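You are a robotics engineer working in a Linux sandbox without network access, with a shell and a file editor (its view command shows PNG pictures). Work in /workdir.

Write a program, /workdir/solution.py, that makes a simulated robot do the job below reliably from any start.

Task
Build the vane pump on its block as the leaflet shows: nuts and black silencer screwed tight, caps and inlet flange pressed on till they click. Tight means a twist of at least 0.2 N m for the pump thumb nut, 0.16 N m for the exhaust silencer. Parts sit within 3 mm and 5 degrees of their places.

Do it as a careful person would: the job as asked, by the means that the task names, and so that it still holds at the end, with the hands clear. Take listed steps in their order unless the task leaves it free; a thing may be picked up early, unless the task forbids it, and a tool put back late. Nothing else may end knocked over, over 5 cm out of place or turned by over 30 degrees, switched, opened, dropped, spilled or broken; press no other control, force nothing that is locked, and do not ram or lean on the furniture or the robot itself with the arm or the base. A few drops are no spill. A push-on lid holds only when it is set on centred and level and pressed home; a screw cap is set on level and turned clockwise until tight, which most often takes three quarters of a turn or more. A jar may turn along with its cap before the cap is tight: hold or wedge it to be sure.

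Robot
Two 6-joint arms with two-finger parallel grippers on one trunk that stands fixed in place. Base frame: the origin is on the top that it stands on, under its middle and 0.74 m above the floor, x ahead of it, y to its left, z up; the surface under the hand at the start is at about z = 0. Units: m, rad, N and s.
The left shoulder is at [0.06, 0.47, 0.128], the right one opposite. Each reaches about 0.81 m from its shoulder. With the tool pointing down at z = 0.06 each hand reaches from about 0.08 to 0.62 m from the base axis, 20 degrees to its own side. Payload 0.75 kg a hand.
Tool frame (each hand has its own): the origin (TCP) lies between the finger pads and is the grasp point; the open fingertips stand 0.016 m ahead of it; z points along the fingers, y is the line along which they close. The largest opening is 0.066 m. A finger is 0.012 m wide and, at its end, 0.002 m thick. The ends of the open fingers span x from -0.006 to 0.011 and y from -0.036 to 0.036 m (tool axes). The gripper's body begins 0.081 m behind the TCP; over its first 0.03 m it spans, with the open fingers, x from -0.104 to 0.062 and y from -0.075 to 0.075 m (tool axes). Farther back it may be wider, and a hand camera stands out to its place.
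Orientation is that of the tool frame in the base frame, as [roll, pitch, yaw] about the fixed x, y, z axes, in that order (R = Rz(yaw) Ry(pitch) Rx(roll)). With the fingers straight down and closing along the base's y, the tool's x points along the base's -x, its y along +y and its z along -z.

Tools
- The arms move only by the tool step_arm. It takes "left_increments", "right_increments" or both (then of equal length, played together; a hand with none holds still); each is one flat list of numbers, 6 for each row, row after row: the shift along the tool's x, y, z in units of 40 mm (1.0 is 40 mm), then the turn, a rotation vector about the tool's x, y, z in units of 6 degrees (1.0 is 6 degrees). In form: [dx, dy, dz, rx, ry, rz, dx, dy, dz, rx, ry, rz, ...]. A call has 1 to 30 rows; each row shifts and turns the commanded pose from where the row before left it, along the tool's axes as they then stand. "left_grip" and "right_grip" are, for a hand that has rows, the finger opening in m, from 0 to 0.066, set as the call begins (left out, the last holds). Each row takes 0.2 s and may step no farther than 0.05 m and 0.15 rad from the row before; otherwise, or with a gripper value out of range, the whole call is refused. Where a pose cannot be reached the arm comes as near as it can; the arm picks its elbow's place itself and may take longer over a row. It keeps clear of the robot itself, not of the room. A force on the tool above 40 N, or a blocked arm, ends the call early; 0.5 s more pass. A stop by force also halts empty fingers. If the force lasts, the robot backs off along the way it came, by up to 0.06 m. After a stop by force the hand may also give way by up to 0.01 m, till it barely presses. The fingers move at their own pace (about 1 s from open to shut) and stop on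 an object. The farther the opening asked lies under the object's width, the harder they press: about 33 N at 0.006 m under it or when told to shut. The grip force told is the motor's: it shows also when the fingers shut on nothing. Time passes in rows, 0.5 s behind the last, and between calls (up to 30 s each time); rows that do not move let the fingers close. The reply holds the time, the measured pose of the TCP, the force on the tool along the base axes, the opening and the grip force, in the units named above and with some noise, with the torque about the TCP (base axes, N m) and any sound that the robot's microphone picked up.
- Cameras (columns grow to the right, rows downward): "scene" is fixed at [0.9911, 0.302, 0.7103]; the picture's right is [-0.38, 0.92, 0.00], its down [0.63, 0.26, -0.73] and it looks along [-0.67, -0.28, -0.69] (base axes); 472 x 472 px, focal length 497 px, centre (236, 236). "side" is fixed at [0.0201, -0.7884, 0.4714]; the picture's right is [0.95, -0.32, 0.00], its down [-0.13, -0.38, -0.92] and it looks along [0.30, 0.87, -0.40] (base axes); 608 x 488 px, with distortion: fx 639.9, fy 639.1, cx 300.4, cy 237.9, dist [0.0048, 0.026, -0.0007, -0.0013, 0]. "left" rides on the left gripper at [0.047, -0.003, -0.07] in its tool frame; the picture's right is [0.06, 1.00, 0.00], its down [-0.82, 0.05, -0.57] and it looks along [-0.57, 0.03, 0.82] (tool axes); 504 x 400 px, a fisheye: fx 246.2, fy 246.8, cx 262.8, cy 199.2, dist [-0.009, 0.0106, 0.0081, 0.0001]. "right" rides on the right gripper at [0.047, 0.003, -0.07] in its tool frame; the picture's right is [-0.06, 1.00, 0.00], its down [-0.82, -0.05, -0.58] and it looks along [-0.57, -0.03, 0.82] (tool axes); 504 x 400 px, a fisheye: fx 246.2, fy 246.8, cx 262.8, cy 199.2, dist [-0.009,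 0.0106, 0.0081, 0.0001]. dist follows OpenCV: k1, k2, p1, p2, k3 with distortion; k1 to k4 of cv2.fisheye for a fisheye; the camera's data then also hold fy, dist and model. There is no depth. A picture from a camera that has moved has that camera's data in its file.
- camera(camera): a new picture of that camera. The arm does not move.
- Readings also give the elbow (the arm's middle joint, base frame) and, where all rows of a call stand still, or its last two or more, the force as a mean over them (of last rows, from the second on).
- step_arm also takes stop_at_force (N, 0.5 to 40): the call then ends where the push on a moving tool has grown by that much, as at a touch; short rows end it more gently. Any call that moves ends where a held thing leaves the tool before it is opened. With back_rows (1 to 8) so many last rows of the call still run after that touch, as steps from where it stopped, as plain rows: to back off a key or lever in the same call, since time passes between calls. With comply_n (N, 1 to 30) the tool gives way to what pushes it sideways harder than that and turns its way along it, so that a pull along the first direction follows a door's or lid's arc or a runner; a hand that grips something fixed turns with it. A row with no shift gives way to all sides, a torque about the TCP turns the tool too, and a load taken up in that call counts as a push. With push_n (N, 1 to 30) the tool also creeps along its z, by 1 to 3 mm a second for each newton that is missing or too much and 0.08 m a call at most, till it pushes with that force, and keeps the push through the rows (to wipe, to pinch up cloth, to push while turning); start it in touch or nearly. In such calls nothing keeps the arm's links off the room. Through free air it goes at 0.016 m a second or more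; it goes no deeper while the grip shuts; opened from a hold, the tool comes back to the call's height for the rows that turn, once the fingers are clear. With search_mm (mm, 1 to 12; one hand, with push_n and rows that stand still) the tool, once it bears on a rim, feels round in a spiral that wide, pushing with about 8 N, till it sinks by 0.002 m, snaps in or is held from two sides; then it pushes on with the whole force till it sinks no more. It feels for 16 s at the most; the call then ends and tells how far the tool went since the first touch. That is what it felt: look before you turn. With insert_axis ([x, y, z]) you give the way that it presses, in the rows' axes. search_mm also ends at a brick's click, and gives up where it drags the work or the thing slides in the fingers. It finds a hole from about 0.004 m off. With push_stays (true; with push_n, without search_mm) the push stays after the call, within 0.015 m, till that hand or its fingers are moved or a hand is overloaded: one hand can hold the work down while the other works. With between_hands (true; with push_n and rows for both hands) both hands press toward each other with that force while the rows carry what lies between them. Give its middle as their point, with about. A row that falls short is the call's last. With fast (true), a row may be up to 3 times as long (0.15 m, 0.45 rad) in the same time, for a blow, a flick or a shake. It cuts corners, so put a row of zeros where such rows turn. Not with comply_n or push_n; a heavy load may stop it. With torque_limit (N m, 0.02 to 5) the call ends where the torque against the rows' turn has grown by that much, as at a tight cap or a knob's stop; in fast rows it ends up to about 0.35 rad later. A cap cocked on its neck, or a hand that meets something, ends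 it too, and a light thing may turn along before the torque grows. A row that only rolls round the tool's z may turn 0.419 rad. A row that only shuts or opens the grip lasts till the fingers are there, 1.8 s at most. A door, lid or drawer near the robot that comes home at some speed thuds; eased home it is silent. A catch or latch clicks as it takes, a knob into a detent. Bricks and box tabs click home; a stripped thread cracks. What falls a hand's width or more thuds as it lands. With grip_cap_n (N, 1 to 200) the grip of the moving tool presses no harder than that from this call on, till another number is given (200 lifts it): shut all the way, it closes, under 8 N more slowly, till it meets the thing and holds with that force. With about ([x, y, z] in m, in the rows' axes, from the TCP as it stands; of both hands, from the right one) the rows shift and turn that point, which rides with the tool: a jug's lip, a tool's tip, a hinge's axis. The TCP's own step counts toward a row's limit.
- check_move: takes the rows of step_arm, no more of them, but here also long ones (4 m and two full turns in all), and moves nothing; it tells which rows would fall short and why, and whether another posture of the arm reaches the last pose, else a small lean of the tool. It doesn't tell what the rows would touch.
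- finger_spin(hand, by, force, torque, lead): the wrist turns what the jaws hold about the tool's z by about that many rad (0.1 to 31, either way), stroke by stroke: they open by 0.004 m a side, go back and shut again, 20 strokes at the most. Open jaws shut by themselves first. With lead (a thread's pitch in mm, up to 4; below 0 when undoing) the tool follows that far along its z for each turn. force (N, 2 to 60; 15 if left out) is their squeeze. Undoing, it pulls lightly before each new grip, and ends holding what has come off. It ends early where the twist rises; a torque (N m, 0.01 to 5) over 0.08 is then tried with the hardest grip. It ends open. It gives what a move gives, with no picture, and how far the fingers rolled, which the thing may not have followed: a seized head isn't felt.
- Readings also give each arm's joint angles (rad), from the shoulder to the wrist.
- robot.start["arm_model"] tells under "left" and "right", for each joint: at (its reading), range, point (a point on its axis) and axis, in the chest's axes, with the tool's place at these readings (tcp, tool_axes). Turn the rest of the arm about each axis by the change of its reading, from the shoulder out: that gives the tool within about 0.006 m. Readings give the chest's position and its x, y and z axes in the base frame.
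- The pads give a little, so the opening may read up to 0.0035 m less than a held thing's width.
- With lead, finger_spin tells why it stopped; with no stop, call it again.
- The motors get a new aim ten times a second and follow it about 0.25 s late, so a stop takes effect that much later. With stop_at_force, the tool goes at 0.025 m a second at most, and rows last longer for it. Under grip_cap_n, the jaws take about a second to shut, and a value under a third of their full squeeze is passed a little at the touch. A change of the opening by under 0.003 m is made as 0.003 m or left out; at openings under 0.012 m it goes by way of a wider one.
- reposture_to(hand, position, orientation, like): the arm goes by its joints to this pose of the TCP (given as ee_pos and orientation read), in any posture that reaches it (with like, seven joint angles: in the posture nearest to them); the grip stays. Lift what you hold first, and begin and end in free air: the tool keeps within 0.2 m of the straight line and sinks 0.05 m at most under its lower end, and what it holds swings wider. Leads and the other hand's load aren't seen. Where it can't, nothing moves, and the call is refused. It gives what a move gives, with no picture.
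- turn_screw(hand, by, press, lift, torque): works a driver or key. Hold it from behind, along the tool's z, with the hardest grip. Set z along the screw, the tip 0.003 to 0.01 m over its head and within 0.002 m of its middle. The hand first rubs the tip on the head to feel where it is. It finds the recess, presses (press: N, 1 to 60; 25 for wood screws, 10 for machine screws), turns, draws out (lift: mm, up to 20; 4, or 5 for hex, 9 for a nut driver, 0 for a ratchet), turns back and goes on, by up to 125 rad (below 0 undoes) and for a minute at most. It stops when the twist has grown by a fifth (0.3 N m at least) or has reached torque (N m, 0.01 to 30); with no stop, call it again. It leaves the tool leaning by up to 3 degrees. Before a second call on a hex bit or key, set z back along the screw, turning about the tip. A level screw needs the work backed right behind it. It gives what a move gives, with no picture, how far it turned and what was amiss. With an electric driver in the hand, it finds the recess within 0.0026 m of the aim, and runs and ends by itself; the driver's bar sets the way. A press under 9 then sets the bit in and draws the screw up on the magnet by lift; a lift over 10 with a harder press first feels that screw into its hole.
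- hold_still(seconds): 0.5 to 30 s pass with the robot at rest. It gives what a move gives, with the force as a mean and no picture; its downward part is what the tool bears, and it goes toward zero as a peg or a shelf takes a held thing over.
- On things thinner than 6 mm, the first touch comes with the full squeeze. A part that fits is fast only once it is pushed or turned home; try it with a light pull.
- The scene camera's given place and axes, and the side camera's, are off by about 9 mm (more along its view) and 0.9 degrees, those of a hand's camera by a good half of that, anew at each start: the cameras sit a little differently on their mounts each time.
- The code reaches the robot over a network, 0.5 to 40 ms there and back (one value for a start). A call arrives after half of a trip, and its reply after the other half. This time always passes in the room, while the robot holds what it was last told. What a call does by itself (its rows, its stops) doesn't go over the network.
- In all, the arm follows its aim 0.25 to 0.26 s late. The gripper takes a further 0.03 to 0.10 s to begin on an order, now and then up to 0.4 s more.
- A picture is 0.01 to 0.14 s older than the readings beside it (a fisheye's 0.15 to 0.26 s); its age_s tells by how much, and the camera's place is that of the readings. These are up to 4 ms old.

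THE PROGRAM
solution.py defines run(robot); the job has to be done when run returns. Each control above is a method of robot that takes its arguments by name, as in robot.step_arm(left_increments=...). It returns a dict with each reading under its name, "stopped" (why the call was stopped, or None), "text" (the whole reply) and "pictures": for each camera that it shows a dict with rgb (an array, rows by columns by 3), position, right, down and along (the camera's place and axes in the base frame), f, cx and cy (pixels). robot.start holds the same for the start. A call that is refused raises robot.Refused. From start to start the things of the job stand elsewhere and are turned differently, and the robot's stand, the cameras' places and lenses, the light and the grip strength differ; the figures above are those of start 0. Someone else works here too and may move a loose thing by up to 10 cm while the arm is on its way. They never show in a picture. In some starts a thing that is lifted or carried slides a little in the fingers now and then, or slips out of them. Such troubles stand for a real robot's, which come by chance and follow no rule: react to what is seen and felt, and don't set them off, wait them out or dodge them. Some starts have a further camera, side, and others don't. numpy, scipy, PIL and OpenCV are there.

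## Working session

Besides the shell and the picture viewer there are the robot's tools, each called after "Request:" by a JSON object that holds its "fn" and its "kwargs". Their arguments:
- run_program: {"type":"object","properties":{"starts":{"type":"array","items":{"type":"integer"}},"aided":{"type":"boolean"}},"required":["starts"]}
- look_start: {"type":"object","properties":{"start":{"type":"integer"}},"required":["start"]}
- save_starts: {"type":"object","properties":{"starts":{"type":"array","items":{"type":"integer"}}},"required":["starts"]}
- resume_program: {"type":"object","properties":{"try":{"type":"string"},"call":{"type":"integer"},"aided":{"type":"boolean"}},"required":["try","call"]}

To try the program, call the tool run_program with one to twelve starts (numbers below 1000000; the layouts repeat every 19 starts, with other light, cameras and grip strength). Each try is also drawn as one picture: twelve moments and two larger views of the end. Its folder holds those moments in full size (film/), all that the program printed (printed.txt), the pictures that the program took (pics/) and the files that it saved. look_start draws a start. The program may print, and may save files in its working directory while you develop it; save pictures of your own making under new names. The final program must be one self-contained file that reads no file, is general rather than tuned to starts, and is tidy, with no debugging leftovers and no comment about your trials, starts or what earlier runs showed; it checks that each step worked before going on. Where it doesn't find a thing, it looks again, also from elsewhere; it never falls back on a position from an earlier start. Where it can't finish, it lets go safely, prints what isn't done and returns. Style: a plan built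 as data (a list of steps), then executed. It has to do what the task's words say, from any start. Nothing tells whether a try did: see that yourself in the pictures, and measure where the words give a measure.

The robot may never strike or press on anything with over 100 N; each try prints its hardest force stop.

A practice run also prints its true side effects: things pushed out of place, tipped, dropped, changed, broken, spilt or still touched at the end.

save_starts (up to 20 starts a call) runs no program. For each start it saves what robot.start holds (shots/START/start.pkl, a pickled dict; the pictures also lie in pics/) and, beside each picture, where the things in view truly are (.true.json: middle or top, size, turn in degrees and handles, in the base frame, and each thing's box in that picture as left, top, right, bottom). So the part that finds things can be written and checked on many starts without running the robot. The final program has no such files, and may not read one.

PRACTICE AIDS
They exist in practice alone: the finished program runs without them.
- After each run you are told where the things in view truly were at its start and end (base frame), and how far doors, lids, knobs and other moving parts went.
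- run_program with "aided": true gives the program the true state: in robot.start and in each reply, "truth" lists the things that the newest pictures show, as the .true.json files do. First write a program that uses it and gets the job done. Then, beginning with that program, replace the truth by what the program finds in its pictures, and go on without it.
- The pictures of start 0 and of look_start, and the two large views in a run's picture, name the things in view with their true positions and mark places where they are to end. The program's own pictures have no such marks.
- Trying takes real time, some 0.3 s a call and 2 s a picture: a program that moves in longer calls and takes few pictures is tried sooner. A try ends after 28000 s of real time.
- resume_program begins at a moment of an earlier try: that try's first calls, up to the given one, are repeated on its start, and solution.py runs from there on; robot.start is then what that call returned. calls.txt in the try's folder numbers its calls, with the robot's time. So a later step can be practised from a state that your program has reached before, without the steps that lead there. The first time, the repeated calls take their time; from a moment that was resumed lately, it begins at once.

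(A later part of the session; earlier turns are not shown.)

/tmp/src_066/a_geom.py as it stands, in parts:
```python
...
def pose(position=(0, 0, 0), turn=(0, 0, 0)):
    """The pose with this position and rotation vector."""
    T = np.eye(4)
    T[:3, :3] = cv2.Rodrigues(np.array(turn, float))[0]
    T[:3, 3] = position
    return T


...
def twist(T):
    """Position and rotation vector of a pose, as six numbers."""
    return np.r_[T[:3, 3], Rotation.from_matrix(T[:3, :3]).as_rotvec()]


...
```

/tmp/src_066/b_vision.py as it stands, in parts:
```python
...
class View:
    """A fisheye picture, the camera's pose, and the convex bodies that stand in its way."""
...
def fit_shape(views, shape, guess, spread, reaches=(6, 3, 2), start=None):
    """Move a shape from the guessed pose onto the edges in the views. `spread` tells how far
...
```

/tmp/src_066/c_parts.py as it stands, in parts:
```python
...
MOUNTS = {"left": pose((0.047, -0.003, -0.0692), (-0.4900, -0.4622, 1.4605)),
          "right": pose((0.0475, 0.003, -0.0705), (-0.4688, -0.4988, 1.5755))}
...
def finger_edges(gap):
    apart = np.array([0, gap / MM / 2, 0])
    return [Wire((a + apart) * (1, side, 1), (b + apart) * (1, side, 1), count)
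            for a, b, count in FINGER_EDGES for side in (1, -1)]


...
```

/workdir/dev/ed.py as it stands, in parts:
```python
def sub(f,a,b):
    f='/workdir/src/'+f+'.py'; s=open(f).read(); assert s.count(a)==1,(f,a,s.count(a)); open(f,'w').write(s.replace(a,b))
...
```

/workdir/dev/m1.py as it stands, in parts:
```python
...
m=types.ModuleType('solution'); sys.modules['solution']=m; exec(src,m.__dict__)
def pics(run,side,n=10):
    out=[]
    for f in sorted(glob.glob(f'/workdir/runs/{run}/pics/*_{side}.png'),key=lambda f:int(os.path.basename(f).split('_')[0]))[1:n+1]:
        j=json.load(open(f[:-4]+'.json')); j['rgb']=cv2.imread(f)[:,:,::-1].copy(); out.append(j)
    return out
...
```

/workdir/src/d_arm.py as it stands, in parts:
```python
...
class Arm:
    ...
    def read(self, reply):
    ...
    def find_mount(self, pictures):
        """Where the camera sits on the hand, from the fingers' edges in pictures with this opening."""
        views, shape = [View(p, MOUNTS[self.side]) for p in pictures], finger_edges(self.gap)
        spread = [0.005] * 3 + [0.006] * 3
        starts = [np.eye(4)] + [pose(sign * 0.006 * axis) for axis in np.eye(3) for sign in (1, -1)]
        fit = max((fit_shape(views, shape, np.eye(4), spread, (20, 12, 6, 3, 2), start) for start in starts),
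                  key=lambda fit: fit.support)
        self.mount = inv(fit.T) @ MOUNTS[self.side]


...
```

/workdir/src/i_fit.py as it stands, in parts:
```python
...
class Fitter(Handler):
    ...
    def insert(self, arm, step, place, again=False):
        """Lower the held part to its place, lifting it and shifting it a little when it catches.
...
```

```bash
cd /workdir; cat src/h_work.py; ls runs | wc -l; nproc
```

```text
# ---------------------------------------------------------------- moving and looking

PARKED = (0.3, 0.45, 0.3, 0, 0)
SURVEY = [(0.3, 0.42, 0.28, 0, 0), (0.36, 0.42, 0.28, 10, 30), (0.3, 0.17, 0.28, 0, 28), (0.28, 0.17, 0.27, 0, 0),
          (0.28, 0.14, 0.27, -45, 0), (0.24, 0.17, 0.28, -90, 25), (0.24, 0.22, 0.27, -90, 0),
          (0.25, 0.24, 0.28, -170, 10), (0.27, 0.33, 0.27, 160, 0), (0.3, 0.42, 0.28, -90, 0)]
CLOSE_UPS = [(45, 10), (0, 0), (0, 30), (-45, 10), (-90, 20), (-135, 10)]
ALL_SIDES = [(0, 10), (-60, 15), (60, 15), (-120, 10), (120, 10), (180, 0), (0, 35), (-30, 35), (30, 35)]
ASLANT, PLUMB = (-0.3, 0, 0.954), (0, 0, 1)


def own_side(arm, x, y, z, yaw, pitch):
    """A pose given for the left hand, for either hand."""
    side = -arm.chain.sign
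    return shift(x, side * y, z) @ lean(side * yaw, pitch)


def looking_at(arm, point, R, distance, along=ASLANT):
    """The pose of the tool, turned like R, whose camera has the point this far off along this line."""
    return shift(*(point - R[:3, :3] @ (arm.mount[:3, 3] + distance * np.array(along)))) @ R


def between(a, b):
    count = int(np.abs(b - a).max() / 0.06) + 1
    return [a + (b - a) * share for share in np.arange(1, count + 1) / count]


class Explorer:
    """Moves the arms clear of things, and learns from their cameras where everything is."""

    def __init__(self, robot):
        self.robot = robot
        self.arms = [Arm(robot, "left"), Arm(robot, "right")]
        self.bench = self.router = self.calibration = None

    def go(self, arm, path, **options):
        """Follow these joint angles. The friction in a stretched arm alone can stop a brisk move,
        so after one stop the arm goes on slowly."""
        if not arm.follow(path, **options):
            arm.check_grip()
            nearest = int(np.argmin(norm(np.array(path) - arm.q)))
            if not arm.follow(path[nearest:], **{**options, "stride": 0.004}):
                raise Trouble(f"the {arm.side} arm was stopped: {arm.stopped}")

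    def move(self, arm, T, step=0.012, **options):
        self.go(arm, arm.line(T, step), **options)

    def clear(self, arm, path):
        """The least gap to other things along these joint angles."""
        least = Solid.FAR
        for q in path if self.bench else ():
            tool = arm.tool(q)
            least = min(least, self.router.room(tool, arm.gap))
            if arm.held:
                least = min(least, self.bench.room(arm.held.kind.solid, tool @ arm.held.T))
        return least

    def way(self, arm, T):
        """Joint angles that lead up from here, over and down to T."""
        ways = []
        for height, by_home in ((CRUISE, 0), (0.24, 0), (0.3, 0), (CRUISE, 1), (0.3, 1)):
            ends = (arm.tool(), T)
            start, end = (in_reach(arm, at_height(E, height)) if E[2, 3] < height else E for E in ends)
            stops = [arm.joints(E) for E in (start, *[own_side(arm, *PARKED)] * by_home, end)]
            over = [q for a, b in zip(stops, stops[1:]) for q in between(a, b)]
            ways.append((self.clear(arm, over), column(arm, ends[0], start) + over + column(arm, T, end)[-2::-1]))
            if ways[-1][0] > 0.015:
                break
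        return max(ways, key=lambda way: way[0])[1] + [arm.joints(T)]

    def rise(self, arm):
        """Lift the hand straight up into free air."""
        path = column(arm, arm.tool(), at_height(arm.tool(), CRUISE - 0.01))
        if path:
            self.go(arm, path)

    def park(self, arm):
        T = own_side(arm, *PARKED)
        if norm(arm.tool()[:3, 3] - T[:3, 3]) > 0.04:
            self.go(arm, self.way(arm, T))

    def make_way(self, arm):
        self.park(self.arms[1 - self.arms.index(arm)])

    def travel(self, arm, T, grip=None):
        """Bring the tool to T, with the other arm out of the way."""
        self.make_way(arm)
        if grip and self.bench and self.router.room(arm.tool(), grip) < 0.008:
            self.rise(arm)
        self.go(arm, self.way(arm, T), grip=grip)

    def shoot(self, arm, T):
        self.travel(arm, T, FULL_GAP)
        return arm, arm.q, arm.picture()

    def tour(self, higher=0):
        return [self.shoot(arm, raised(own_side(arm, *place), higher)) for arm in self.arms for place in SURVEY]

    def close_ups(self):
        middle = apply(self.bench.block.T, (0, 0, 0.03))
        poses = [(arm, looking_at(arm, middle, lean(-arm.chain.sign * yaw, pitch), 0.24))
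                 for arm in self.arms[::-1] for yaw, pitch in CLOSE_UPS]
        return [self.shoot(arm, T) for arm, T in poses
                if strain(arm, T) < 1 and self.router.room(T, FULL_GAP) > 0.019]

    def find_block(self, shots):
        """A first calibration, from the pictures in which the block is plain to see. Tells whether it is."""
        sightings = []
        for arm, q, picture in shots:
            view = arm.view(picture, q)
            for _, T in Chart(view, (0.3, 0), 0.9, 0.004).matches(BLOCK.shape[:5], np.eye(4), 2 * np.pi, 2):
                fit = best_fit(view, BLOCK.shape, T, table_spread(T, 0.008, 0.012, 0.05, 0.05), 3)
                if fit.score > 0.45 and fit.share > 0.4:
                    sightings.append((arm, q, view, fit))
        best = max((fit for *_, fit in sightings), key=lambda fit: fit.support, default=None)
        sightings = [(*where, fit) for *where, fit in sightings
                     if (np.abs(twist(inv(best.T) @ fit.T)) < [0.06] * 3 + [0.25] * 3).all()]
        if len({arm for arm, *_ in sightings}) < 2:
            return False
        self.calibration = Calibration(self.arms, shift(*best.T[:2, 3]) @ turn_z(yaw_of(best.T)))
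        self.calibration.solve(sightings, 8)
        return True

    def calibrate(self, shots):
        sightings = []
        for arm, q, picture in shots:
            view = arm.view(picture, q)
            fit = best_fit(view, BLOCK.shape, self.calibration.block, self.calibration.doubt(arm, q), 3, (8, 4, 2, 2))
            if fit.score > 0.45 and fit.share > 0.25:
                sightings.append((arm, q, view, fit))
        self.calibration.solve(sightings)
        self.bench = Bench(self.calibration.block)
        self.router = Router(self.bench, self.arms)
        views = [arm.view(picture, q) for arm, q, picture in shots]
        self.bench.find_leaflet(views)
        trace('calibrated',len(sightings),twist(self.calibration.block)*SC,[a.errors[:6]*57.3 for a in self.arms]) #DEV
        return views

    def survey(self):
        """Look over the whole table: calibrate the arms on the block, and find the parts."""
        for arm in self.arms:
            arm.restart()
        for higher in (0, -0.04, 0.04):
            shots = self.tour(higher)
            for arm in self.arms:
                arm.find_mount([picture for owner, _, picture in shots if owner is arm][::4])
            if self.find_block(shots):
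                break
        else:
            raise Trouble("the block wasn't found")
        self.calibrate(shots)
        views = self.calibrate(shots + self.close_ups())
        for kind in SCATTERED:
            fit = self.bench.search(views, kind)
            if fit.score:
                self.bench.loose.append(Thing(kind, fit.T))
                self.bench.loose[-1].score=fit.score #DEV
        trace('found',[(p.kind.name,round(getattr(p,'score',0),2)) for p in self.bench.loose[4:]]) #DEV

    def look(self, arm):
        return arm.view(arm.picture())

    def refit(self, view, part, along):
        """Fit a part anew near where it was. Tells whether it is there. The plates and the lying silencer look
        much the same end for end, and a rotor however it is turned, so from near by these ways are tried too."""
        kind, seen = part.kind, self.bench.screened(view, part.kind, part.T, part)
        upright = abs(part.T[2, 2]) > 0.9
        turn = 12 * along if kind.period or not upright else 0.001
        others = []
        if kind in ROTORS:
            others = [part.T @ turn_z(yaw * DEG) for yaw in range(12, 180, 12)]
        elif kind.period > np.pi:
            others = [part.T @ turn_z(np.pi)]
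        elif kind is SILENCER and not upright:
            others = [swung(part.T, part.middle(), np.pi)]
        fits = [best_fit(seen, kind.shape, T, table_spread(T, along, 0.002, 0.008, turn), 5) for T in [part.T, *others]]
        fit = max(fits, key=lambda fit: 1.15 * fit.support + 2 if fit is fits[0] else fit.support)
        trace('refit',part.kind.name,round(fit.score,2),round(fit.share,2),twist(inv(part.T)@fit.T)*SC,note('refit',seen,[(part.kind.shape,fit.T)])) #DEV
        if fit.score < (0.33 if tint_fits(seen, kind, fit.T) else 0.55) or abs(fit.T[2, 3] - part.T[2, 3]) > 0.005:
            return False
        part.T = fit.T
        return True

    def viewpoints(self, arm, point, distance, turns, along=ASLANT):
        """Poses, turned by these yaws and pitches, from which the hand's camera can look at a point."""
        for yaw, pitch in turns:
            T = looking_at(arm, point, lean(-arm.chain.sign * yaw, pitch), distance, along)
            if strain(arm, T) < 1.5 and self.router.room(T, FULL_GAP) > 0.015:
                yield T

    def views_of(self, point, *distances):
        """Views of a point from all round, by the nearer arm first."""
        for distance, arm in product(distances, sorted(self.arms, key=lambda arm: norm(arm.chain.shoulder - point))):
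            for T in self.viewpoints(arm, point, distance, ALL_SIDES):
                self.travel(arm, T, FULL_GAP)
                yield self.look(arm)

    def confirm(self, part):
        """Look closely at what seems to be a part, and take it as a loose one if it is."""
        self.bench.loose.append(part)
        views = list(islice(self.views_of(part.middle(), 0.17, 0.22, 0.28), 3))
        fit = self.bench.identify(views, part) if views else Fit(part.T)
        trace('confirm',part.kind.name,len(views),round(fit.score,2),round(fit.support),Thing(part.kind,fit.T).middle()*1000,fit.T[2,:3],[note('confirm',self.bench.screened(v,part.kind,fit.T,part),[(part.kind.shape,fit.T)]) for v in views]) #DEV
        self.bench.loose.remove(part)
        if (fit.score < 0.5 or self.bench.taken(apply(fit.T, [part.kind.solid.middle]))
                or np.mean([tint_fits(view, part.kind, fit.T) for view in views]) < 0.5):
            self.bench.ruled_out.append(part)
            return False
        part.T = fit.T
        self.bench.loose.append(part)
        return True

    def seek(self, kind, near=None):
        """Find a part of this kind: round about where it was, then anywhere."""
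        def batches():
            nearby = self.views_of(near * [1, 1, 0], 0.28) if near is not None else iter(())
            yield from iter(lambda: list(islice(nearby, 2)), [])
            yield [arm.view(picture, q) for arm, q, picture in self.tour() + self.close_ups()]

        views, self.bench.ruled_out = [], []
        for batch in batches():
            views = batch + views
            for _ in range(2):
                fit = self.bench.search(views, kind, fallen=True)
                trace('seek',kind.name,len(views),round(fit.score,2),fit.score and Thing(kind,fit.T).middle()*1000,[note('seek',v,[(kind.shape,fit.T)] if fit.score else []) for v in batch[:2]]) #DEV
                if not fit.score:
                    break
                if self.confirm(Thing(kind, fit.T)):
                    return self.bench.loose[-1]
        raise Trouble(f"no {kind.name} was found")

    def seek_again(self, part):
        self.bench.loose.remove(part)
        self.seek(part.kind, part.middle())
188
2
```

```bash
cd /workdir; cat > /tmp/m2.py <<'EOF'
import sys,glob,os,time
sys.path.insert(0,'/workdir/dev')
import numpy as np
from m1 import m,pics
runs=sorted(os.path.basename(d) for p in sys.argv[1:] for d in glob.glob(f'/workdir/runs/{p}_start*'))
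shape=m.finger_edges(0.066); spread=[0.005]*3+[0.006]*3
starts=[np.eye(4)]+[m.pose(s*0.006*a) for a in np.eye(3) for s in (1,-1)]
for run in runs:
    for side in ('left','right'):
        P=pics(run,side)
        if len(P)<10: continue
        views=[m.View(p,m.MOUNTS[side]) for p in P[::4]]
        t=time.time()
        fits=[m.fit_shape(views,shape,np.eye(4),spread,(20,12,6,3,2),s) for s in starts]
        f=max(fits,key=lambda f:f.support)
        print(run,side,round(f.score,2),round(f.support),sum(g.support>0.9*f.support for g in fits),(m.twist(f.T)*m.SC).round(1),round(time.time()-t,1),flush=True)
EOF
python3 /tmp/m2.py 072 065 063 2>&1 | tail -70; sed -n 150,170p src/c_parts.py; grep -n MOUNTS src/*.py | head -3
```

```text
063_start315 left 0.97 151 5 [-5.1 -3.9 -5.6  0.6 -0.3  0.2] 0.2
063_start315 right 0.98 153 5 [ 3.3 -3.3  6.4  0.  -0.1 -0.1] 0.2
063_start325 left 0.97 151 5 [-6.9 -4.9  6.8  0.5 -0.1  0.6] 0.2
063_start325 right 0.98 152 7 [-1.4 -2.7  2.4 -0.2  0.2  0.5] 0.2
063_start330 left 0.98 152 7 [4.5 2.1 0.  0.1 0.  0.4] 0.1
063_start330 right 0.96 150 7 [ 1.5 -2.5 -7.4  0.3 -0.4  0.3] 0.1
063_start334 left 0.96 150 6 [ 1.5 -1.2  2.2  0.1  0.4  0.3] 0.2
063_start334 right 0.96 147 4 [ 9.8  1.7 -8.9 -0.9  0.1  0.6] 0.2
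063_start336 left 0.98 152 6 [-5.3 -0.1  9.9  0.2  0.   0.3] 0.2
063_start336 right 0.98 154 7 [-3.6  2.7 10.7  0.   0.4  0.1] 0.2
063_start343 left 0.96 150 5 [ 4.5 -5.7 -6.8  0.2 -0.   0.6] 0.1
063_start343 right 0.97 151 5 [ 3.6 -4.8 -2.9 -0.1 -0.5  0. ] 0.2
065_start325 left 0.97 151 5 [-6.9 -4.9  6.8  0.5 -0.1  0.6] 0.2
065_start325 right 0.98 152 7 [-1.4 -2.7  2.3 -0.2  0.2  0.5] 0.2
065_start330 left 0.98 152 7 [4.5 2.1 0.1 0.1 0.  0.4] 0.1
065_start330 right 0.96 150 7 [ 1.5 -2.5 -7.4  0.3 -0.4  0.3] 0.2
065_start334 left 0.97 152 6 [ 1.5 -1.2  2.2  0.1  0.4  0.3] 0.1
065_start334 right 0.96 146 4 [ 9.8  1.7 -8.9 -0.9  0.1  0.5] 0.1
065_start343 left 0.96 149 5 [ 4.5 -5.7 -6.8  0.2 -0.   0.6] 0.2
065_start343 right 0.96 150 5 [ 3.6 -4.8 -2.9 -0.1 -0.5  0. ] 0.2
065_start400 left 0.97 151 7 [-2.2 -1.5 -2.6  0.4 -0.1  0.3] 0.2
065_start400 right 0.96 150 7 [ 1.3 -2.  -8.7  0.2 -0.5  0.1] 0.2
065_start401 left 0.97 151 6 [-4.9  0.8  2.8  0.3 -0.1  0.2] 0.2
065_start401 right 0.98 152 6 [ 0.7 -5.2 -7.6 -0.2 -0.2 -0. ] 0.2
065_start402 left 0.99 154 6 [-6.5 -2.5  9.8  0.3 -0.  -0.1] 0.2
065_start402 right 0.97 151 7 [-0.3 -3.   1.6  0.   0.2  0.1] 0.2
065_start403 left 0.97 151 7 [0.8 1.4 3.9 0.4 0.  0.4] 0.2
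065_start403 right 0.98 153 6 [-1.8 -0.2 -5.9 -0.4  0.1  0. ] 0.2
065_start404 left 0.97 151 7 [-4.3  0.1  5.8  0.3  0.3 -0.4] 0.1
065_start404 right 0.96 149 5 [  5.4   0.2 -10.4   0.6  -0.3  -0.3] 0.2
065_start405 left 0.98 153 6 [-0.4 -5.4 -5.9  0.2 -0.3  0.4] 0.2
065_start405 right 0.98 153 6 [-7.7 -0.9  4.8  0.1 -0.2  0.1] 0.2
072_start406 left 0.98 154 5 [-5.6 -3.9  7.  -0.1  0.2  0.5] 0.2
072_start406 right 0.97 152 6 [ 3.   0.7  6.7 -0.3  0.   0.4] 0.2
072_start407 left 0.96 150 7 [-0.8  2.3  4.8  0.3  0.1  0.4] 0.1
072_start407 right 0.98 153 6 [-7.3 -3.3  2.4  0.4 -0.2 -0.1] 0.1
072_start408 left 0.96 149 5 [ 6.8 -4.6 -2.3  0.3  0.3  0.5] 0.2
072_start408 right 0.97 152 6 [-0.8 -7.5 -4.3  0.4  0.1  0.1] 0.1
072_start409 left 0.96 150 6 [2.1 2.4 4.  0.6 0.2 0.2] 0.2
072_start409 right 0.96 150 5 [ 3.2 -7.6 -1.  -0.2  0.4 -0.1] 0.2
072_start410 left 0.97 151 4 [-4.2 -5.2  4.1  0.6  0.1  0.3] 0.1
072_start410 right 0.98 153 7 [-1.8  4.8 -0.7 -0.4  0.2  0.2] 0.2
072_start411 left 0.97 151 5 [-1.7 -6.3 -1.7  0.5 -0.1 -0.4] 0.2
072_start411 right 0.97 151 7 [ 0.6 -3.   1.2  0.   0.1 -0.4] 0.2
072_start412 left 0.97 152 6 [ 0.9 -4.9  2.3 -0.4  0.7  0.4] 0.2
072_start412 right 0.96 150 5 [ 4.4  3.1 -4.4  0.5  0.2  0.7] 0.1
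072_start413 left 0.97 152 6 [-3.8 -1.9  3.7  0.3  0.1  0. ] 0.2
072_start413 right 0.97 152 7 [-4.4  2.5  6.2 -0.1  0.3 -0.2] 0.2
072_start414 left 0.97 151 7 [-0.3 -2.  -0.4  0.4 -0.   0.5] 0.1
072_start414 right 0.98 153 6 [-3.7  2.5 -2.1  0.5  0.1  0.1] 0.1
072_start415 left 0.98 153 7 [ 0.8 -0.3 -3.3 -0.1  0.3  0.2] 0.1
072_start415 right 0.66 103 1 [10.   0.3  2.2  0.1 -0.1  0.9] 0.1

DOWN = turn_y(np.pi)
MOUNTS = {"left": pose((0.047, -0.003, -0.0692), (-0.4900, -0.4622, 1.4605)),
          "right": pose((0.0475, 0.003, -0.0705), (-0.4688, -0.4988, 1.5755))}
FINGER_EDGES = [((7.2, 0, 16), (-0.6, 0, 16), 8), ((-2.2, 0.2, 14), (-23.3, 6.1, -44), 48),
                ((8.6, 2.8, 14), (13.8, 14.3, -12), 24), ((13.8, 14.3, -12), (17.35, 22.3, -30), 24)]
FINGER_CORNERS = [
    np.r_[box((-1.6, 8.2), (0, 2), (16,)), box((-11.6, 13.8), (2.8, 14.3), (-12,)),
          box((-20.5, 19), (5.3, 25), (-37,)), box((-26.5, 19), (7, 27), (-52,)), box((-24, 19), (7.5, 27), (-60,))],
    np.r_[box((19,), (6, 25), (-38,)), box((26.5,), (6, 25.5), (-46.5,)), box((28,), (7, 26.5), (-53,)),
          box((-18, 24), (7.5, 27), (-59,)), box((-18, 20), (8, 27), (-80,))]]
BODY = [Lump(corners) for corners in (
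    box((-35, 30), (-80, 80), (-120, -74)), box((-111, -30), (-33, 33), (-140, -76)),
    box((20, 66), (-16, 16), (-90, -57)), box((-40, 40), (-40, 40), (-230, -115)))]


def finger_edges(gap):
    apart = np.array([0, gap / MM / 2, 0])
    return [Wire((a + apart) * (1, side, 1), (b + apart) * (1, side, 1), count)
            for a, b, count in FINGER_EDGES for side in (1, -1)]

src/c_parts.py:152:MOUNTS = {"left": pose((0.047, -0.003, -0.0692), (-0.4900, -0.4622, 1.4605)),
src/d_arm.py:78:        self.mount = MOUNTS[side]
src/d_arm.py:251:        views, shape = [View(p, MOUNTS[self.side]) for p in pictures], finger_edges(self.gap)
```

```bash
cd /workdir; cat > /tmp/m3.py <<'EOF'
import sys,glob,os,time,itertools
sys.path.insert(0,'/workdir/dev')
import numpy as np
from m1 import m,pics
shape=m.finger_edges(0.066); spread=[0.005]*3+[0.006]*3
P=pics('072_start415','right')
views=[m.View(p,m.MOUNTS['right']) for p in P[::4]]
for g in ([-.008,0,.008],[-.012,-.006,0,.006,.012]):
  t=time.time()
  fits=[(s,m.fit_shape(views,shape,np.eye(4),spread,(20,12,6,3,2),m.pose(np.array(s)))) for s in itertools.product(g,repeat=3)]
  fits.sort(key=lambda f:-f[1].support)
  for s,f in fits[:12]: print(s,round(f.score,2),(m.twist(f.T)*m.SC).round(1))
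  print(time.time()-t)
EOF
python3 /tmp/m3.py
```

```text
(0.008, 0, -0.008) 0.96 [ 14.1  -3.9 -12.9   0.1   0.1   0. ]
(0.008, -0.008, -0.008) 0.96 [ 14.1  -3.9 -12.9   0.1   0.1   0. ]
(0.008, 0, 0.008) 0.66 [10.   0.3  2.2  0.1 -0.1  0.9]
(0.008, 0, 0) 0.66 [10.   0.3  2.2  0.1 -0.1  0.9]
(0.008, 0.008, 0) 0.66 [10.   0.3  2.2  0.1 -0.1  0.9]
(0.008, 0.008, 0.008) 0.66 [10.   0.3  2.2  0.1 -0.1  0.9]
(0.008, -0.008, 0.008) 0.64 [10.8 -9.3 -0.3 -0.  -0.  -1. ]
(0, -0.008, 0.008) 0.64 [10.8 -9.3 -0.2 -0.  -0.1 -1. ]
(0.008, -0.008, 0) 0.64 [10.8 -9.3 -0.3 -0.  -0.1 -1. ]
(0.008, 0.008, -0.008) 0.54 [11.7  6.7 -4.9  0.2 -0.3  2.2]
(0, -0.008, 0) 0.34 [  0.7 -14.7  -9.5  -0.1   0.4   0.2]
(-0.008, 0, 0) 0.34 [  2.1   2.1 -17.2   0.1   0.2  -0.1]
0.6557285785675049
(0.012, -0.006, 0.006) 0.96 [ 14.1  -3.9 -12.9   0.1   0.1   0. ]
(0.006, -0.006, -0.006) 0.96 [ 14.1  -3.9 -12.9   0.1   0.1   0. ]
(0.012, 0, -0.006) 0.96 [ 14.1  -3.9 -12.9   0.1   0.1   0. ]
(0.012, -0.006, -0.012) 0.96 [ 14.1  -3.9 -12.9   0.1   0.1   0. ]
(0.012, -0.006, -0.006) 0.96 [ 14.1  -3.9 -12.9   0.1   0.1   0. ]
(0.006, -0.006, 0.006) 0.96 [ 14.1  -3.9 -12.9   0.1   0.1   0. ]
(0.012, 0, 0) 0.96 [ 14.1  -3.9 -12.9   0.1   0.1   0. ]
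(0.006, -0.006, 0) 0.96 [ 14.1  -3.9 -12.9   0.1   0.1   0. ]
(0.006, 0, -0.012) 0.96 [ 14.1  -3.9 -12.9   0.1   0.1   0. ]
(0.012, -0.006, 0.012) 0.96 [ 14.1  -3.9 -12.9   0.1   0.1   0. ]
(0.012, 0, 0.012) 0.96 [ 14.1  -3.9 -12.9   0.1   0.1   0. ]
(0.012, 0, -0.012) 0.96 [ 14.1  -3.9 -12.9   0.1   0.1   0. ]
2.8862626552581787
```

```bash
cd /workdir; python3 - <<'EOF'
exec(open('dev/ed.py').read())
sub('d_arm','''        starts = [np.eye(4)] + [pose(sign * 0.006 * axis) for axis in np.eye(3) for sign in (1, -1)]
''','''        starts = [pose(start) for start in product(np.linspace(-0.012, 0.012, 5), repeat=3)]
''')
EOF
grep -n "^def pose" -A8 src/a_geom.py; cat src/i_fit.py
```

```text
28:def pose(position=(0, 0, 0), turn=(0, 0, 0)):
29-    """The pose with this position and rotation vector."""
30-    T = np.eye(4)
31-    T[:3, :3] = cv2.Rodrigues(np.array(turn, float))[0]
32-    T[:3, 3] = position
33-    return T
34-
35-
36-def shift(x=0.0, y=0.0, z=0.0):


# ---------------------------------------------------------------- handling the parts

NUDGES = [(0, 0), (0, 0), *[(r * MM * np.cos(a), r * MM * np.sin(a))
                            for r, count in ((1.2, 6), (2.2, 8)) for a in np.arange(count) * 2 * np.pi * 5 / count]]
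PLAY = np.array([0.9, 0.9, 0]) * MM
Doubt = namedtuple("Doubt", "aside down swing tries")
SLID = [Doubt(0.0005, 0.0005, 0.008, 1), Doubt(0.0007, 0.004, 0.02, 4)]
SHIFTED = [Doubt(0.003, 0.003, 0.008, 4)]
SWUNG = [Doubt(0.002, 0.003, 0.08, 6), Doubt(0.002, 0.003, 0.3, 10)]


def squared(part):
    """A held part's pose in the tool's frame, once the closing pads have centred it and lined it up."""
    T, flat = part.T, part.grip.endwise or part.kind.period and len(part.grip.sides) <= 2
    middle = apply(T, part.grip.middle)
    across = np.eye(3)[np.argmax(np.abs(T[1, :3]))] * T[1, :3] if flat else T[1, :3] * [1, 1, 0]
    return pose(middle * [1, 0, 1], turn_between(T[:3, :3] @ unit(across), (0, 1, 0))) @ shift(*-middle) @ T


def encloses(part, thing, prism):
    """Whether a round part sits over this slim prism of a thing."""
    middle = apply(thing.T, (*prism.outline[:, :2].mean(0), 0))
    return not part.kind.period and np.ptp(prism.outline[:, 1]) < 0.015 and norm((middle - part.T[:3, 3])[:2]) < 0.004


class Handler(Explorer):
    """Picks parts up, keeps an eye on them in the hand and sets them down."""

    def settle(self, arm, T, within, tries=3, about=np.eye(4)):
        """Move to T while the tool's point `about` is too far off. Tells how far off it stays."""
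        for left in range(tries, -1, -1):
            miss = (arm.tool() @ about - T @ about)[:3, 3]
            if norm(miss * [1, 1, 0.5]) < within or not left:
                trace('settle',tries-left,miss*1000) #DEV
                return miss
            self.move(arm, T)

    def take(self, part, leg):
        """Look at a part twice on the way down to it, grip it and lift it."""
        arm, kind, planned = leg.arm, part.kind, part.T
        G = inv(planned) @ leg.take.tool
        clear = apply(planned, kind.solid.points)[:, 2].max() - apply(leg.take.tool, PAD[:3, 3])[2] + 0.018
        self.travel(arm, in_reach(arm, raised(backed(leg.take.tool, clear), 0.04)), leg.take.gap)
        for along in (0.004, 0.002):
            if not self.refit(self.look(arm), part, along):
                self.seek_again(part)
                raise Moved(f"the {kind.name} has been moved")
            change = twist(inv(planned) @ part.T)
            if norm(change[:3]) > 0.008 or norm(change[3:]) > 8 * DEG:
                raise Moved(f"the {kind.name} has been moved")
            if along > 0.003:
                self.move(arm, in_reach(arm, backed(part.T @ G, clear)))
        self.move(arm, backed(part.T @ G, 0.008), 0.008)
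        if self.settle(arm, part.T @ G, 0.001)[2] > 0.005:
            raise Trouble(f"the fingers met something beside the {kind.name}")
        if apply(part.T, kind.solid.points)[:, 2].max() - tips(part.T @ G)[:, 2].min() < 0.0045:
            arm.follow(arm.line(raised(part.T @ G, -0.005), 0.002), relax=False)
        self.bench.loose.remove(part)
        arm.held = Thing(kind, inv(arm.tool()) @ part.T, leg.take.grip)
        arm.grip(0)
        arm.check_grip()
        self.move(arm, in_reach(arm, raised(arm.tool(), 0.03)), 0.006)
        self.see_held(arm, self.look(arm), SHIFTED, SWUNG)

    def see_held(self, arm, view, likely=SLID, unlikely=SHIFTED + SWUNG):
        """Fit the held part anew: it may have moved between the pads. A vane seen edge-on shows
        too little to tell the unlikely ways from edges behind it."""
        arm.check_grip()
        tool, kind, grip, guess = arm.tool(), arm.held.kind, arm.held.grip, squared(arm.held)
        seen = copy.copy(view)
        seen.screens = bodies(fingers(round(grip.width / MM) + 2.6), tool)
        seen = self.bench.screened(seen, kind, tool @ guess)
        to_own = adjoint(inv(guess) @ PAD @ turn_y(np.arctan2(-tool[2, 0], -tool[2, 2])))
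        fit = Fit(tool @ guess, support=-np.inf)
        for aside, down, swing, tries in likely + unlikely if grip.width > 0.005 else likely:
            doubt = to_own @ np.diag(np.array([aside, 0.0004, down, 0.008, swing, 0.012]) ** 2) @ to_own.T
            reaches = (14, 8, 4, 2, 2) if tries > 1 else (3, 2, 2)
            further = best_fit(seen, grip.edges or kind.shape, tool @ guess, doubt, tries, reaches)
            if further.support > 1.08 * fit.support + 0.7:
                fit = further
        trace('held',round(arm.gap*1000,1),round(fit.support,1),round(fit.score,2),round(fit.share,2),twist(inv(PAD)@inv(tool)@fit.T@inv(arm.held.T)@PAD)*SC,note('held',seen,[(kind.shape,fit.T)])) #DEV
        arm.held.T = inv(tool) @ fit.T if fit.score > 0.35 and fit.share > 0.15 else guess

    def see_swung(self, arm):
        """Fit a held vane that has met something. Pictures from three places are merged, so that
        it stands out against the lightest of their backgrounds."""
        start, pictures = raised(arm.tool(), 0.004), []
        for aside in (0.011, -0.011, 0):
            self.move(arm, start @ shift(y=aside))
            pictures.append(arm.picture())
        merged = np.max([picture["rgb"] for picture in pictures], 0)
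        self.see_held(arm, arm.view({**pictures[-1], "rgb": merged}), SLID + SHIFTED + SWUNG, [])

    def let_go(self, arm, gap):
        """Stop pushing, open the fingers and lift them clear. Gives the part as it was left."""
        arm.relax()
        part, arm.held = Thing(arm.held.kind, arm.part()), None
        arm.grip(gap)
        self.withdraw(arm)
        return part

    def withdraw(self, arm):
        self.move(arm, raised(arm.tool(), 0.012), 0.004)
        self.move(arm, in_reach(arm, raised(arm.tool(), 0.035)))

    def standing(self, arm, T):
        """The tool's pose that stands the held part at T, or as near above it as the fingertips allow."""
        tool = T @ inv(arm.held.T)
        return raised(tool, max(0.0015 - lowest(hand(round(arm.held.grip.openings[0] / MM)), tool), 0))

    def set_down(self, arm, T, gap):
        """Stand the held part on the table at T."""
        self.travel(arm, in_reach(arm, raised(self.standing(arm, T), 0.02)))
        self.see_held(arm, self.look(arm))
        self.move(arm, raised(self.standing(arm, T), 0.006))
        self.move(arm, raised(self.standing(arm, T), -0.003), 0.003, relax=False)
        part = self.let_go(arm, gap)
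        part.T = shift(*(part.T - T)[:2, 3]) @ T
        self.bench.loose.append(part)

    def shelve(self, arm):
        """Set the held part on a free spot of the table, away from where it is now: in a way that it
        can rest, else just as it hangs in the fingers."""
        part = Thing(arm.held.kind, arm.part())
        self.rise(arm)
        turns = range(0, 360, round(part.kind.period / DEG) or 20)
        for rests in (part.kind.rests, [part.kind.rest(DOWN @ shift(*-arm.held.T[:3, 3]) @ arm.held.T)]):
            spots = [T @ turn_z(yaw * DEG) for T in self.router.stops(part, rests) for yaw in turns
                     if norm((T - part.T)[:2, 3]) > 0.1]
            tools = [(T, self.standing(arm, T)) for T in spots if slant(T @ inv(arm.held.T)) < 65 * DEG]
            ways = sorted(((strain(arm, tool) + 8 * tool[2, 1] ** 2, T, tool) for T, tool in tools), key=itemgetter(0))
            ways = [(cost, T, self.router.grasp(arm, arm.held.grip, tool)) for cost, T, tool in ways[:40]]
            for cost, T, grasp in sorted(ways, key=lambda way: way[0] + way[2].cost):
                if cost + grasp.cost < np.inf and arm.allows(self.way(arm, grasp.tool)):
                    return self.set_down(arm, T, grasp.gap)
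        raise Trouble(f"there is no room to set the {part.kind.name} down")

    def plan_leg(self, step, target):
        """The part to move next on the way to having the step's part at the target, and its leg."""
        kind = step.kind
        for _ in range(20):
            parts = [part for part in self.bench.loose if part.kind is kind] or [self.seek(kind)]
            for part in self.bench.loose:
                part.T = raised(part.T, max(-lowest(part.kind.solid, part.T), 0))
            part = min(parts, key=lambda part: norm(part.T[:3, 3] - target[:3, 3]))
            legs = self.router.route(part, target, step.steepest, step.entry)
            part, leg = (part, legs[0]) if legs else self.router.unblock(part)
            if leg is None:
                self.seek_again(part)
                break
            trace('route',part.kind.name,[f"{l.arm.side} {slant(l.take.tool)/DEG:.0f}/{slant(l.give.tool)/DEG:.0f} ({l.take.cost:.1f},{l.give.cost:.1f}) {l.target[:2,3]}" for l in legs] if legs else ('LIFT',leg.arm.side,round(slant(leg.take.tool)/DEG),round(leg.take.cost,1),leg.take.grip.width,leg.take.gap)) #DEV
            self.make_way(leg.arm)
            refused = [(leg.arm, grasp.tool, np.inf) for grasp in (leg.take, leg.give)
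                       if grasp and not leg.arm.allows(self.way(leg.arm, grasp.tool))]
            if not refused:
                return part, leg
            self.router.barred += refused
        raise Trouble(f"no hand can get at the {kind.name}")

    def bring(self, step, target):
        """Get the step's part into the hand that will take it to the target. Gives the leg and the part's end pose."""
        for _ in range(9):
            part, leg = self.plan_leg(step, target)
            end = leg.give and leg.give.tool @ inv(leg.take.tool) @ part.T
            try:
                self.take(part, leg)
            except Moved:
                trace('MOVED') #DEV
                continue
            except Trouble:
                self.router.barred.append((leg.arm, leg.take.tool, 1.0))
                raise
            if leg.target is target:
                return leg, end
            if leg.give:
                self.set_down(leg.arm, end, leg.give.gap)
            else:
                self.shelve(leg.arm)
        raise Trouble(f"the {step.kind.name} couldn't be brought")


class Fitter(Handler):
    """Builds the parts in. Places are reckoned from the block, as the working hand's camera sees it."""

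    def see_block(self, arm, view, part):
        """The block's pose as this arm finds it, in a view that shows the part before it."""
        block = self.bench.block
        seen = self.bench.screened(view, block.kind, block.T, block)
        seen.screens = seen.screens + bodies(part.kind.shape, part.T)
        fit = best_fit(seen, block.kind.shape, block.T, self.calibration.doubt(arm, arm.q), 2, (9, 5, 3, 2, 2))
        trace('block',round(fit.score,2),round(fit.support),twist(inv(block.T@shift(0.03,0,0.1))@fit.T@shift(0.03,0,0.1))*SC,note('block',seen,[(block.kind.shape,fit.T)])) #DEV
        return fit.T if fit.score > 0.3 else block.T

    def sight(self, arm):
        view = self.look(arm)
        self.see_held(arm, view)
        return self.see_block(arm, view, Thing(arm.held.kind, arm.part()))

    def place(self, step):
        """The step's place in the block's frame."""
        host = next((thing for thing in self.bench.built if thing.kind is step.host), self.bench.block)
        return inv(self.bench.block.T) @ host.T @ step.place

    def fetch(self, step):
        """Get the step's part in hand. Gives the leg, and the part's pose at release in the block's frame."""
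        leg, end = self.bring(step, self.bench.block.T @ raised(self.place(step), step.drop))
        return leg, inv(self.bench.block.T) @ end

    def lower(self, arm, T, entry):
        """Lower the held part, in short steps near the entry's height, to a little below T or till it is held up."""
        goal = z = arm.part()[2, 3]
        while goal > T[2, 3] - 0.005 and z - goal < 0.0045:
            goal = max(goal - (0.003 if goal > entry - 0.01 else 0.008), T[2, 3] - 0.005)
            if not arm.follow(arm.line(at_height(T, goal) @ inv(arm.held.T), 0.003), relax=False):
                break
            z = arm.part()[2, 3]
            trace('lower',round(goal*1000),(arm.part()-at_height(T,goal))[:3,3]*1000,arm.force) #DEV

    def insert(self, arm, step, place, again=False):
        """Lower the held part to its place, lifting it and shifting it a little when it catches.
        A vane is lifted above the shaft, which else hides it from the camera."""
        def over(block, z):
            return block @ at_height(place, z) @ inv(arm.held.T)

        hover = step.entry + 0.004
        for count, nudge in enumerate(NUDGES):
            if step.host or not count:
                lookout = SHAFT_TOP * MM if step.host else hover + 0.012
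                self.travel(arm, in_reach(arm, over(self.bench.block.T, lookout)))
                if count or again:
                    self.see_swung(arm)
                block = self.sight(arm)
                if self.router.room(over(self.bench.block.T, place[2, 3]), arm.held.grip.width) < -0.001:
                    raise Trouble(f"the {step.kind.name} has slid too far in the fingers")
                self.move(arm, over(block, hover + 0.004), 0.008)
                self.settle(arm, over(block, hover), 0.001, 2, arm.held.T)
            aim = self.sight(arm) @ shift(*nudge)
            if norm(self.settle(arm, over(aim, hover), 0.0008, 2, arm.held.T)[:2]) > 0.005:
                raise Trouble(f"the {step.kind.name} can't be brought over its place")
            self.lower(arm, aim @ place, step.entry)
            block = self.sight(arm)
            now = inv(block) @ arm.part()
            trace('INSERTED',twist(inv(place)@now)*SC) #DEV
            if now[2, 3] - place[2, 3] < 0.003:
                if norm((now - place)[:2, 3]) > 0.006:
                    raise Trouble(f"the {step.kind.name} has come down beside its place")
                return block
            hover = hover if step.host else now[2, 3] + 0.004
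            self.move(arm, over(block, hover), 0.003)
        raise Trouble(f"the {step.kind.name} won't go in")

    def block_view(self, arm, part):
        """A new view, its camera placed by what it shows of the block; and the block as the arm finds it."""
        view = self.look(arm)
        block = self.see_block(arm, view, part)
        back = self.bench.block.T @ inv(block)
        view.T, view.screens = back @ view.T, [moved(screen, back) for screen in view.screens]
        return view, block

    def locate(self, view, part, along, sunk=False):
        """Fit a part on the block anew. Of one that is sunk into others, only the top shows."""
        level = part.T[2, 3] + (part.kind.height + 0.004 if sunk else 0.004)
        view, shape = copy.copy(view), part.kind.top if sunk else part.kind.shape
        for thing in (thing for thing in self.bench.built + [self.bench.block] if thing is not part):
            higher = [prism for prism in thing.kind.shape
                      if thing.T[2, 3] + prism.z1 > level and not encloses(part, thing, prism)]
            view.screens = view.screens + bodies(higher, thing.T)
        to_own = adjoint(shift(z=part.kind.height / 2))
        turn, tries = (0.1, 6) if part.kind in ROTORS else (0.04 if part.kind.period else 0.001, 3)
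        doubt = np.r_[along, along, 0.002, 8 * along, 8 * along, turn]
        fit = best_fit(view, shape, part.T, to_own @ np.diag(doubt ** 2) @ to_own.T, tries, (8, 4, 2, 2))
        fit.seen,fit.shape=view,shape #DEV
        return fit

    def inspect(self, arm, step):
        """The step's part, if the camera finds it in its place or, after further looks, caught above it."""
        kind, seat, sunk = step.kind, self.bench.block.T @ self.place(step), step.host is not None
        top = apply(seat, (0, 0, kind.height))
        others = (self.viewpoints(arm, top, 0.17, [(yaw, 0) for yaw, _ in ALL_SIDES], PLUMB) if sunk
                  else self.viewpoints(arm, top, 0.17, ALL_SIDES))
        heights = np.arange(seat[2, 3], seat[2, 3] + MM if sunk else step.entry + 0.004, 0.005)
        merits, part = np.zeros(len(heights)), None
        for T in (None, *islice(others, 2)):
            if T is not None:
                self.travel(arm, T, FULL_GAP)
            view, _ = self.block_view(arm, Thing(kind, seat))
            fits = [self.locate(view, Thing(kind, at_height(seat, z)), 0.001, sunk) for z in heights]
            merits += [fit.support * fit.score * (1.3 if fit is fits[0] else 1) for fit in fits]
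            fit = fits[np.argmax(merits)]
            trace('inspect',step.kind.name,round(fit.score,2),round(fit.share,2),round(fit.support),twist(inv(seat)@fit.T)*SC,np.round([f.support*f.score for f in fits],1),tint_fits(fit.seen,step.kind,fit.T,kind.height-MM),note('sits',fit.seen,[(fit.shape,fit.T)])) #DEV
            if sunk and fit.share > 0.55 and tint_fits(view, kind, fit.T, kind.height - MM):
                fit.T = at_height(fit.T, seat[2, 3])
            elif sunk or fit.share < 0.2:
                continue
            if fit.score > 0.4:
                self.follow_rotor(view, seat)
                part = Thing(kind, fit.T)
                if fit.T[2, 3] < seat[2, 3] + 0.003:
                    break
        return part

    def follow_rotor(self, view, seat):
        """A rotor has play on its shaft: see how the one beside this seat stands now."""
        for rotor in self.bench.built:
            if rotor.kind in ROTORS and (np.abs(rotor.T - seat)[:3, 3] < (0.02, 0.02, 0.005)).all():
                fit = self.locate(view, rotor, 0.0005, True)
                trace('rotor',round(fit.score,2),round(fit.share,2),twist(inv(self.bench.block.T)@fit.T)*SC,true_yaws(),note('rotor',fit.seen,[(fit.shape,fit.T)])) #DEV
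                if fit.score > 0.4:
                    rotor.T = at_height(fit.T, rotor.T[2, 3])

    def on_place(self, step, height=0.003):
        """The loose part that lies on the step's place, or up to this much above it."""
        seat = self.bench.block.T @ self.place(step)
        for part in self.bench.loose:
            miss = twist(inv(seat) @ part.T)
            if (part.kind is step.kind and norm(miss[:2]) < 0.003 and miss[2] < height
                    and norm([*miss[3:5], wrap(miss[5], part.kind.period) if part.kind.period else 0]) < 5 * DEG):
                return part

    def accept(self, step, height=0.003):
        """Count the step's part as built in, if it lies in its place."""
        part = self.on_place(step, height)
        if part is None:
            raise Trouble(f"the {step.kind.name} isn't in its place")
        self.bench.loose.remove(part)
        seat = self.bench.block.T @ self.place(step)
        part.T = shift(*seat[:3, 3] + np.clip((part.T - seat)[:3, 3], -PLAY, PLAY)) @ turn_z(yaw_of(part.T))
        self.bench.build_in(part)

    def release(self, leg, step):
        """Let go of the part on its place, and see where it stays."""
        self.let_go(leg.arm, leg.give.gap)
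        self.look_after(leg.arm, step)

    def look_after(self, arm, step):
        """Look for the step's part on its place, else round about; from now on it counts as loose."""
        part = self.inspect(arm, step)
        if part is None:
            self.seek(step.kind, (self.bench.block.T @ self.place(step))[:3, 3])
        else:
            self.bench.loose.append(part)

    def straighten(self, arm, step, block, place):
        """A vane turns its rotor on the shaft. Draw the first one back, past the middle by the play in the slot.
        It may land askew, so with the second one turn the rotor to and fro, and then to the middle; and
        ease that one off the slot's wall, which would twist it as the fingers open."""
        def aside():
            return (inv(block) @ arm.part())[1, 3] - SHAFT_Y * MM

        def draw(goal, angle=0):
            T = shift(place[0, 3], SHAFT_Y * MM + goal, place[2, 3] - 0.003)
            self.move(arm, block @ T @ turn_z(angle + np.pi * round(yaw_of(place) / np.pi)) @ inv(arm.held.T))
            trace('drawn',round(goal*1000,2),round(aside()*1000,2),true_yaws()) #DEV

        def turn():
            view, _ = self.block_view(arm, Thing(step.kind, arm.part()))
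            self.follow_rotor(view, self.bench.block.T @ self.place(step))
            return wrap(yaw_of(self.place(step)), np.pi)

        trace('aside',round(aside()*1000,2),true_yaws()) #DEV
        if not any(thing.kind is step.kind for thing in self.bench.built):
            return draw(-np.clip(0.5 * aside(), -0.0007, 0.0007))
        now = turn()
        for angle in np.array([1, -1, 0]) * np.copysign(4 * DEG, now):
            goal = aside()
            for _ in range(4 if angle else 8):
                if abs(angle - now) > 1.3 * DEG:
                    way = (angle - now) * (place[0, 3] - PAD_X * MM)
                    goal = np.clip(goal + way, -0.003, 0.003)
                    draw(goal, angle)
                    now = turn()
        pushed = aside()
        for back in (0.0007, 0.0012, 0.0017):
            if (pushed - aside()) * np.sign(way) < 0.0004:
                draw(pushed - np.sign(way) * back)

    def wedged(self, arm, gap):
        """Let the held vane drop home, and shut the fingers again: if they find it still there, it is held anew."""
        arm.relax()
        T = arm.part()
        arm.grip(gap)
        self.move(arm, raised(arm.tool(), 0.004))
        arm.grip(0)
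        arm.held.T = inv(arm.tool()) @ T
        trace('pinch',round(arm.gap*1000,1),true_yaws()) #DEV
        return arm.grips()

    def slot(self, step):
        """Lower a vane into its slot, and again if it wedges there."""
        if not self.on_place(step):
            leg, place = self.fetch(step)
            arm = leg.arm
            for count in range(3):
                self.straighten(arm, step, self.insert(arm, step, place, again=count > 0), place)
                if not self.wedged(arm, leg.give.gap):
                    break
            else:
                raise Trouble(f"the {step.kind.name} wedges in its slot")
            arm.held = None
            self.withdraw(arm)
            arm.grip(leg.give.gap)
            self.look_after(arm, step)
        self.accept(step)

    def stack(self, step):
        """Lower the part over the shaft and the studs."""
        if not self.on_place(step):
            leg, place = self.fetch(step)
            self.insert(leg.arm, step, place)
            self.release(leg, step)
        self.accept(step)
```

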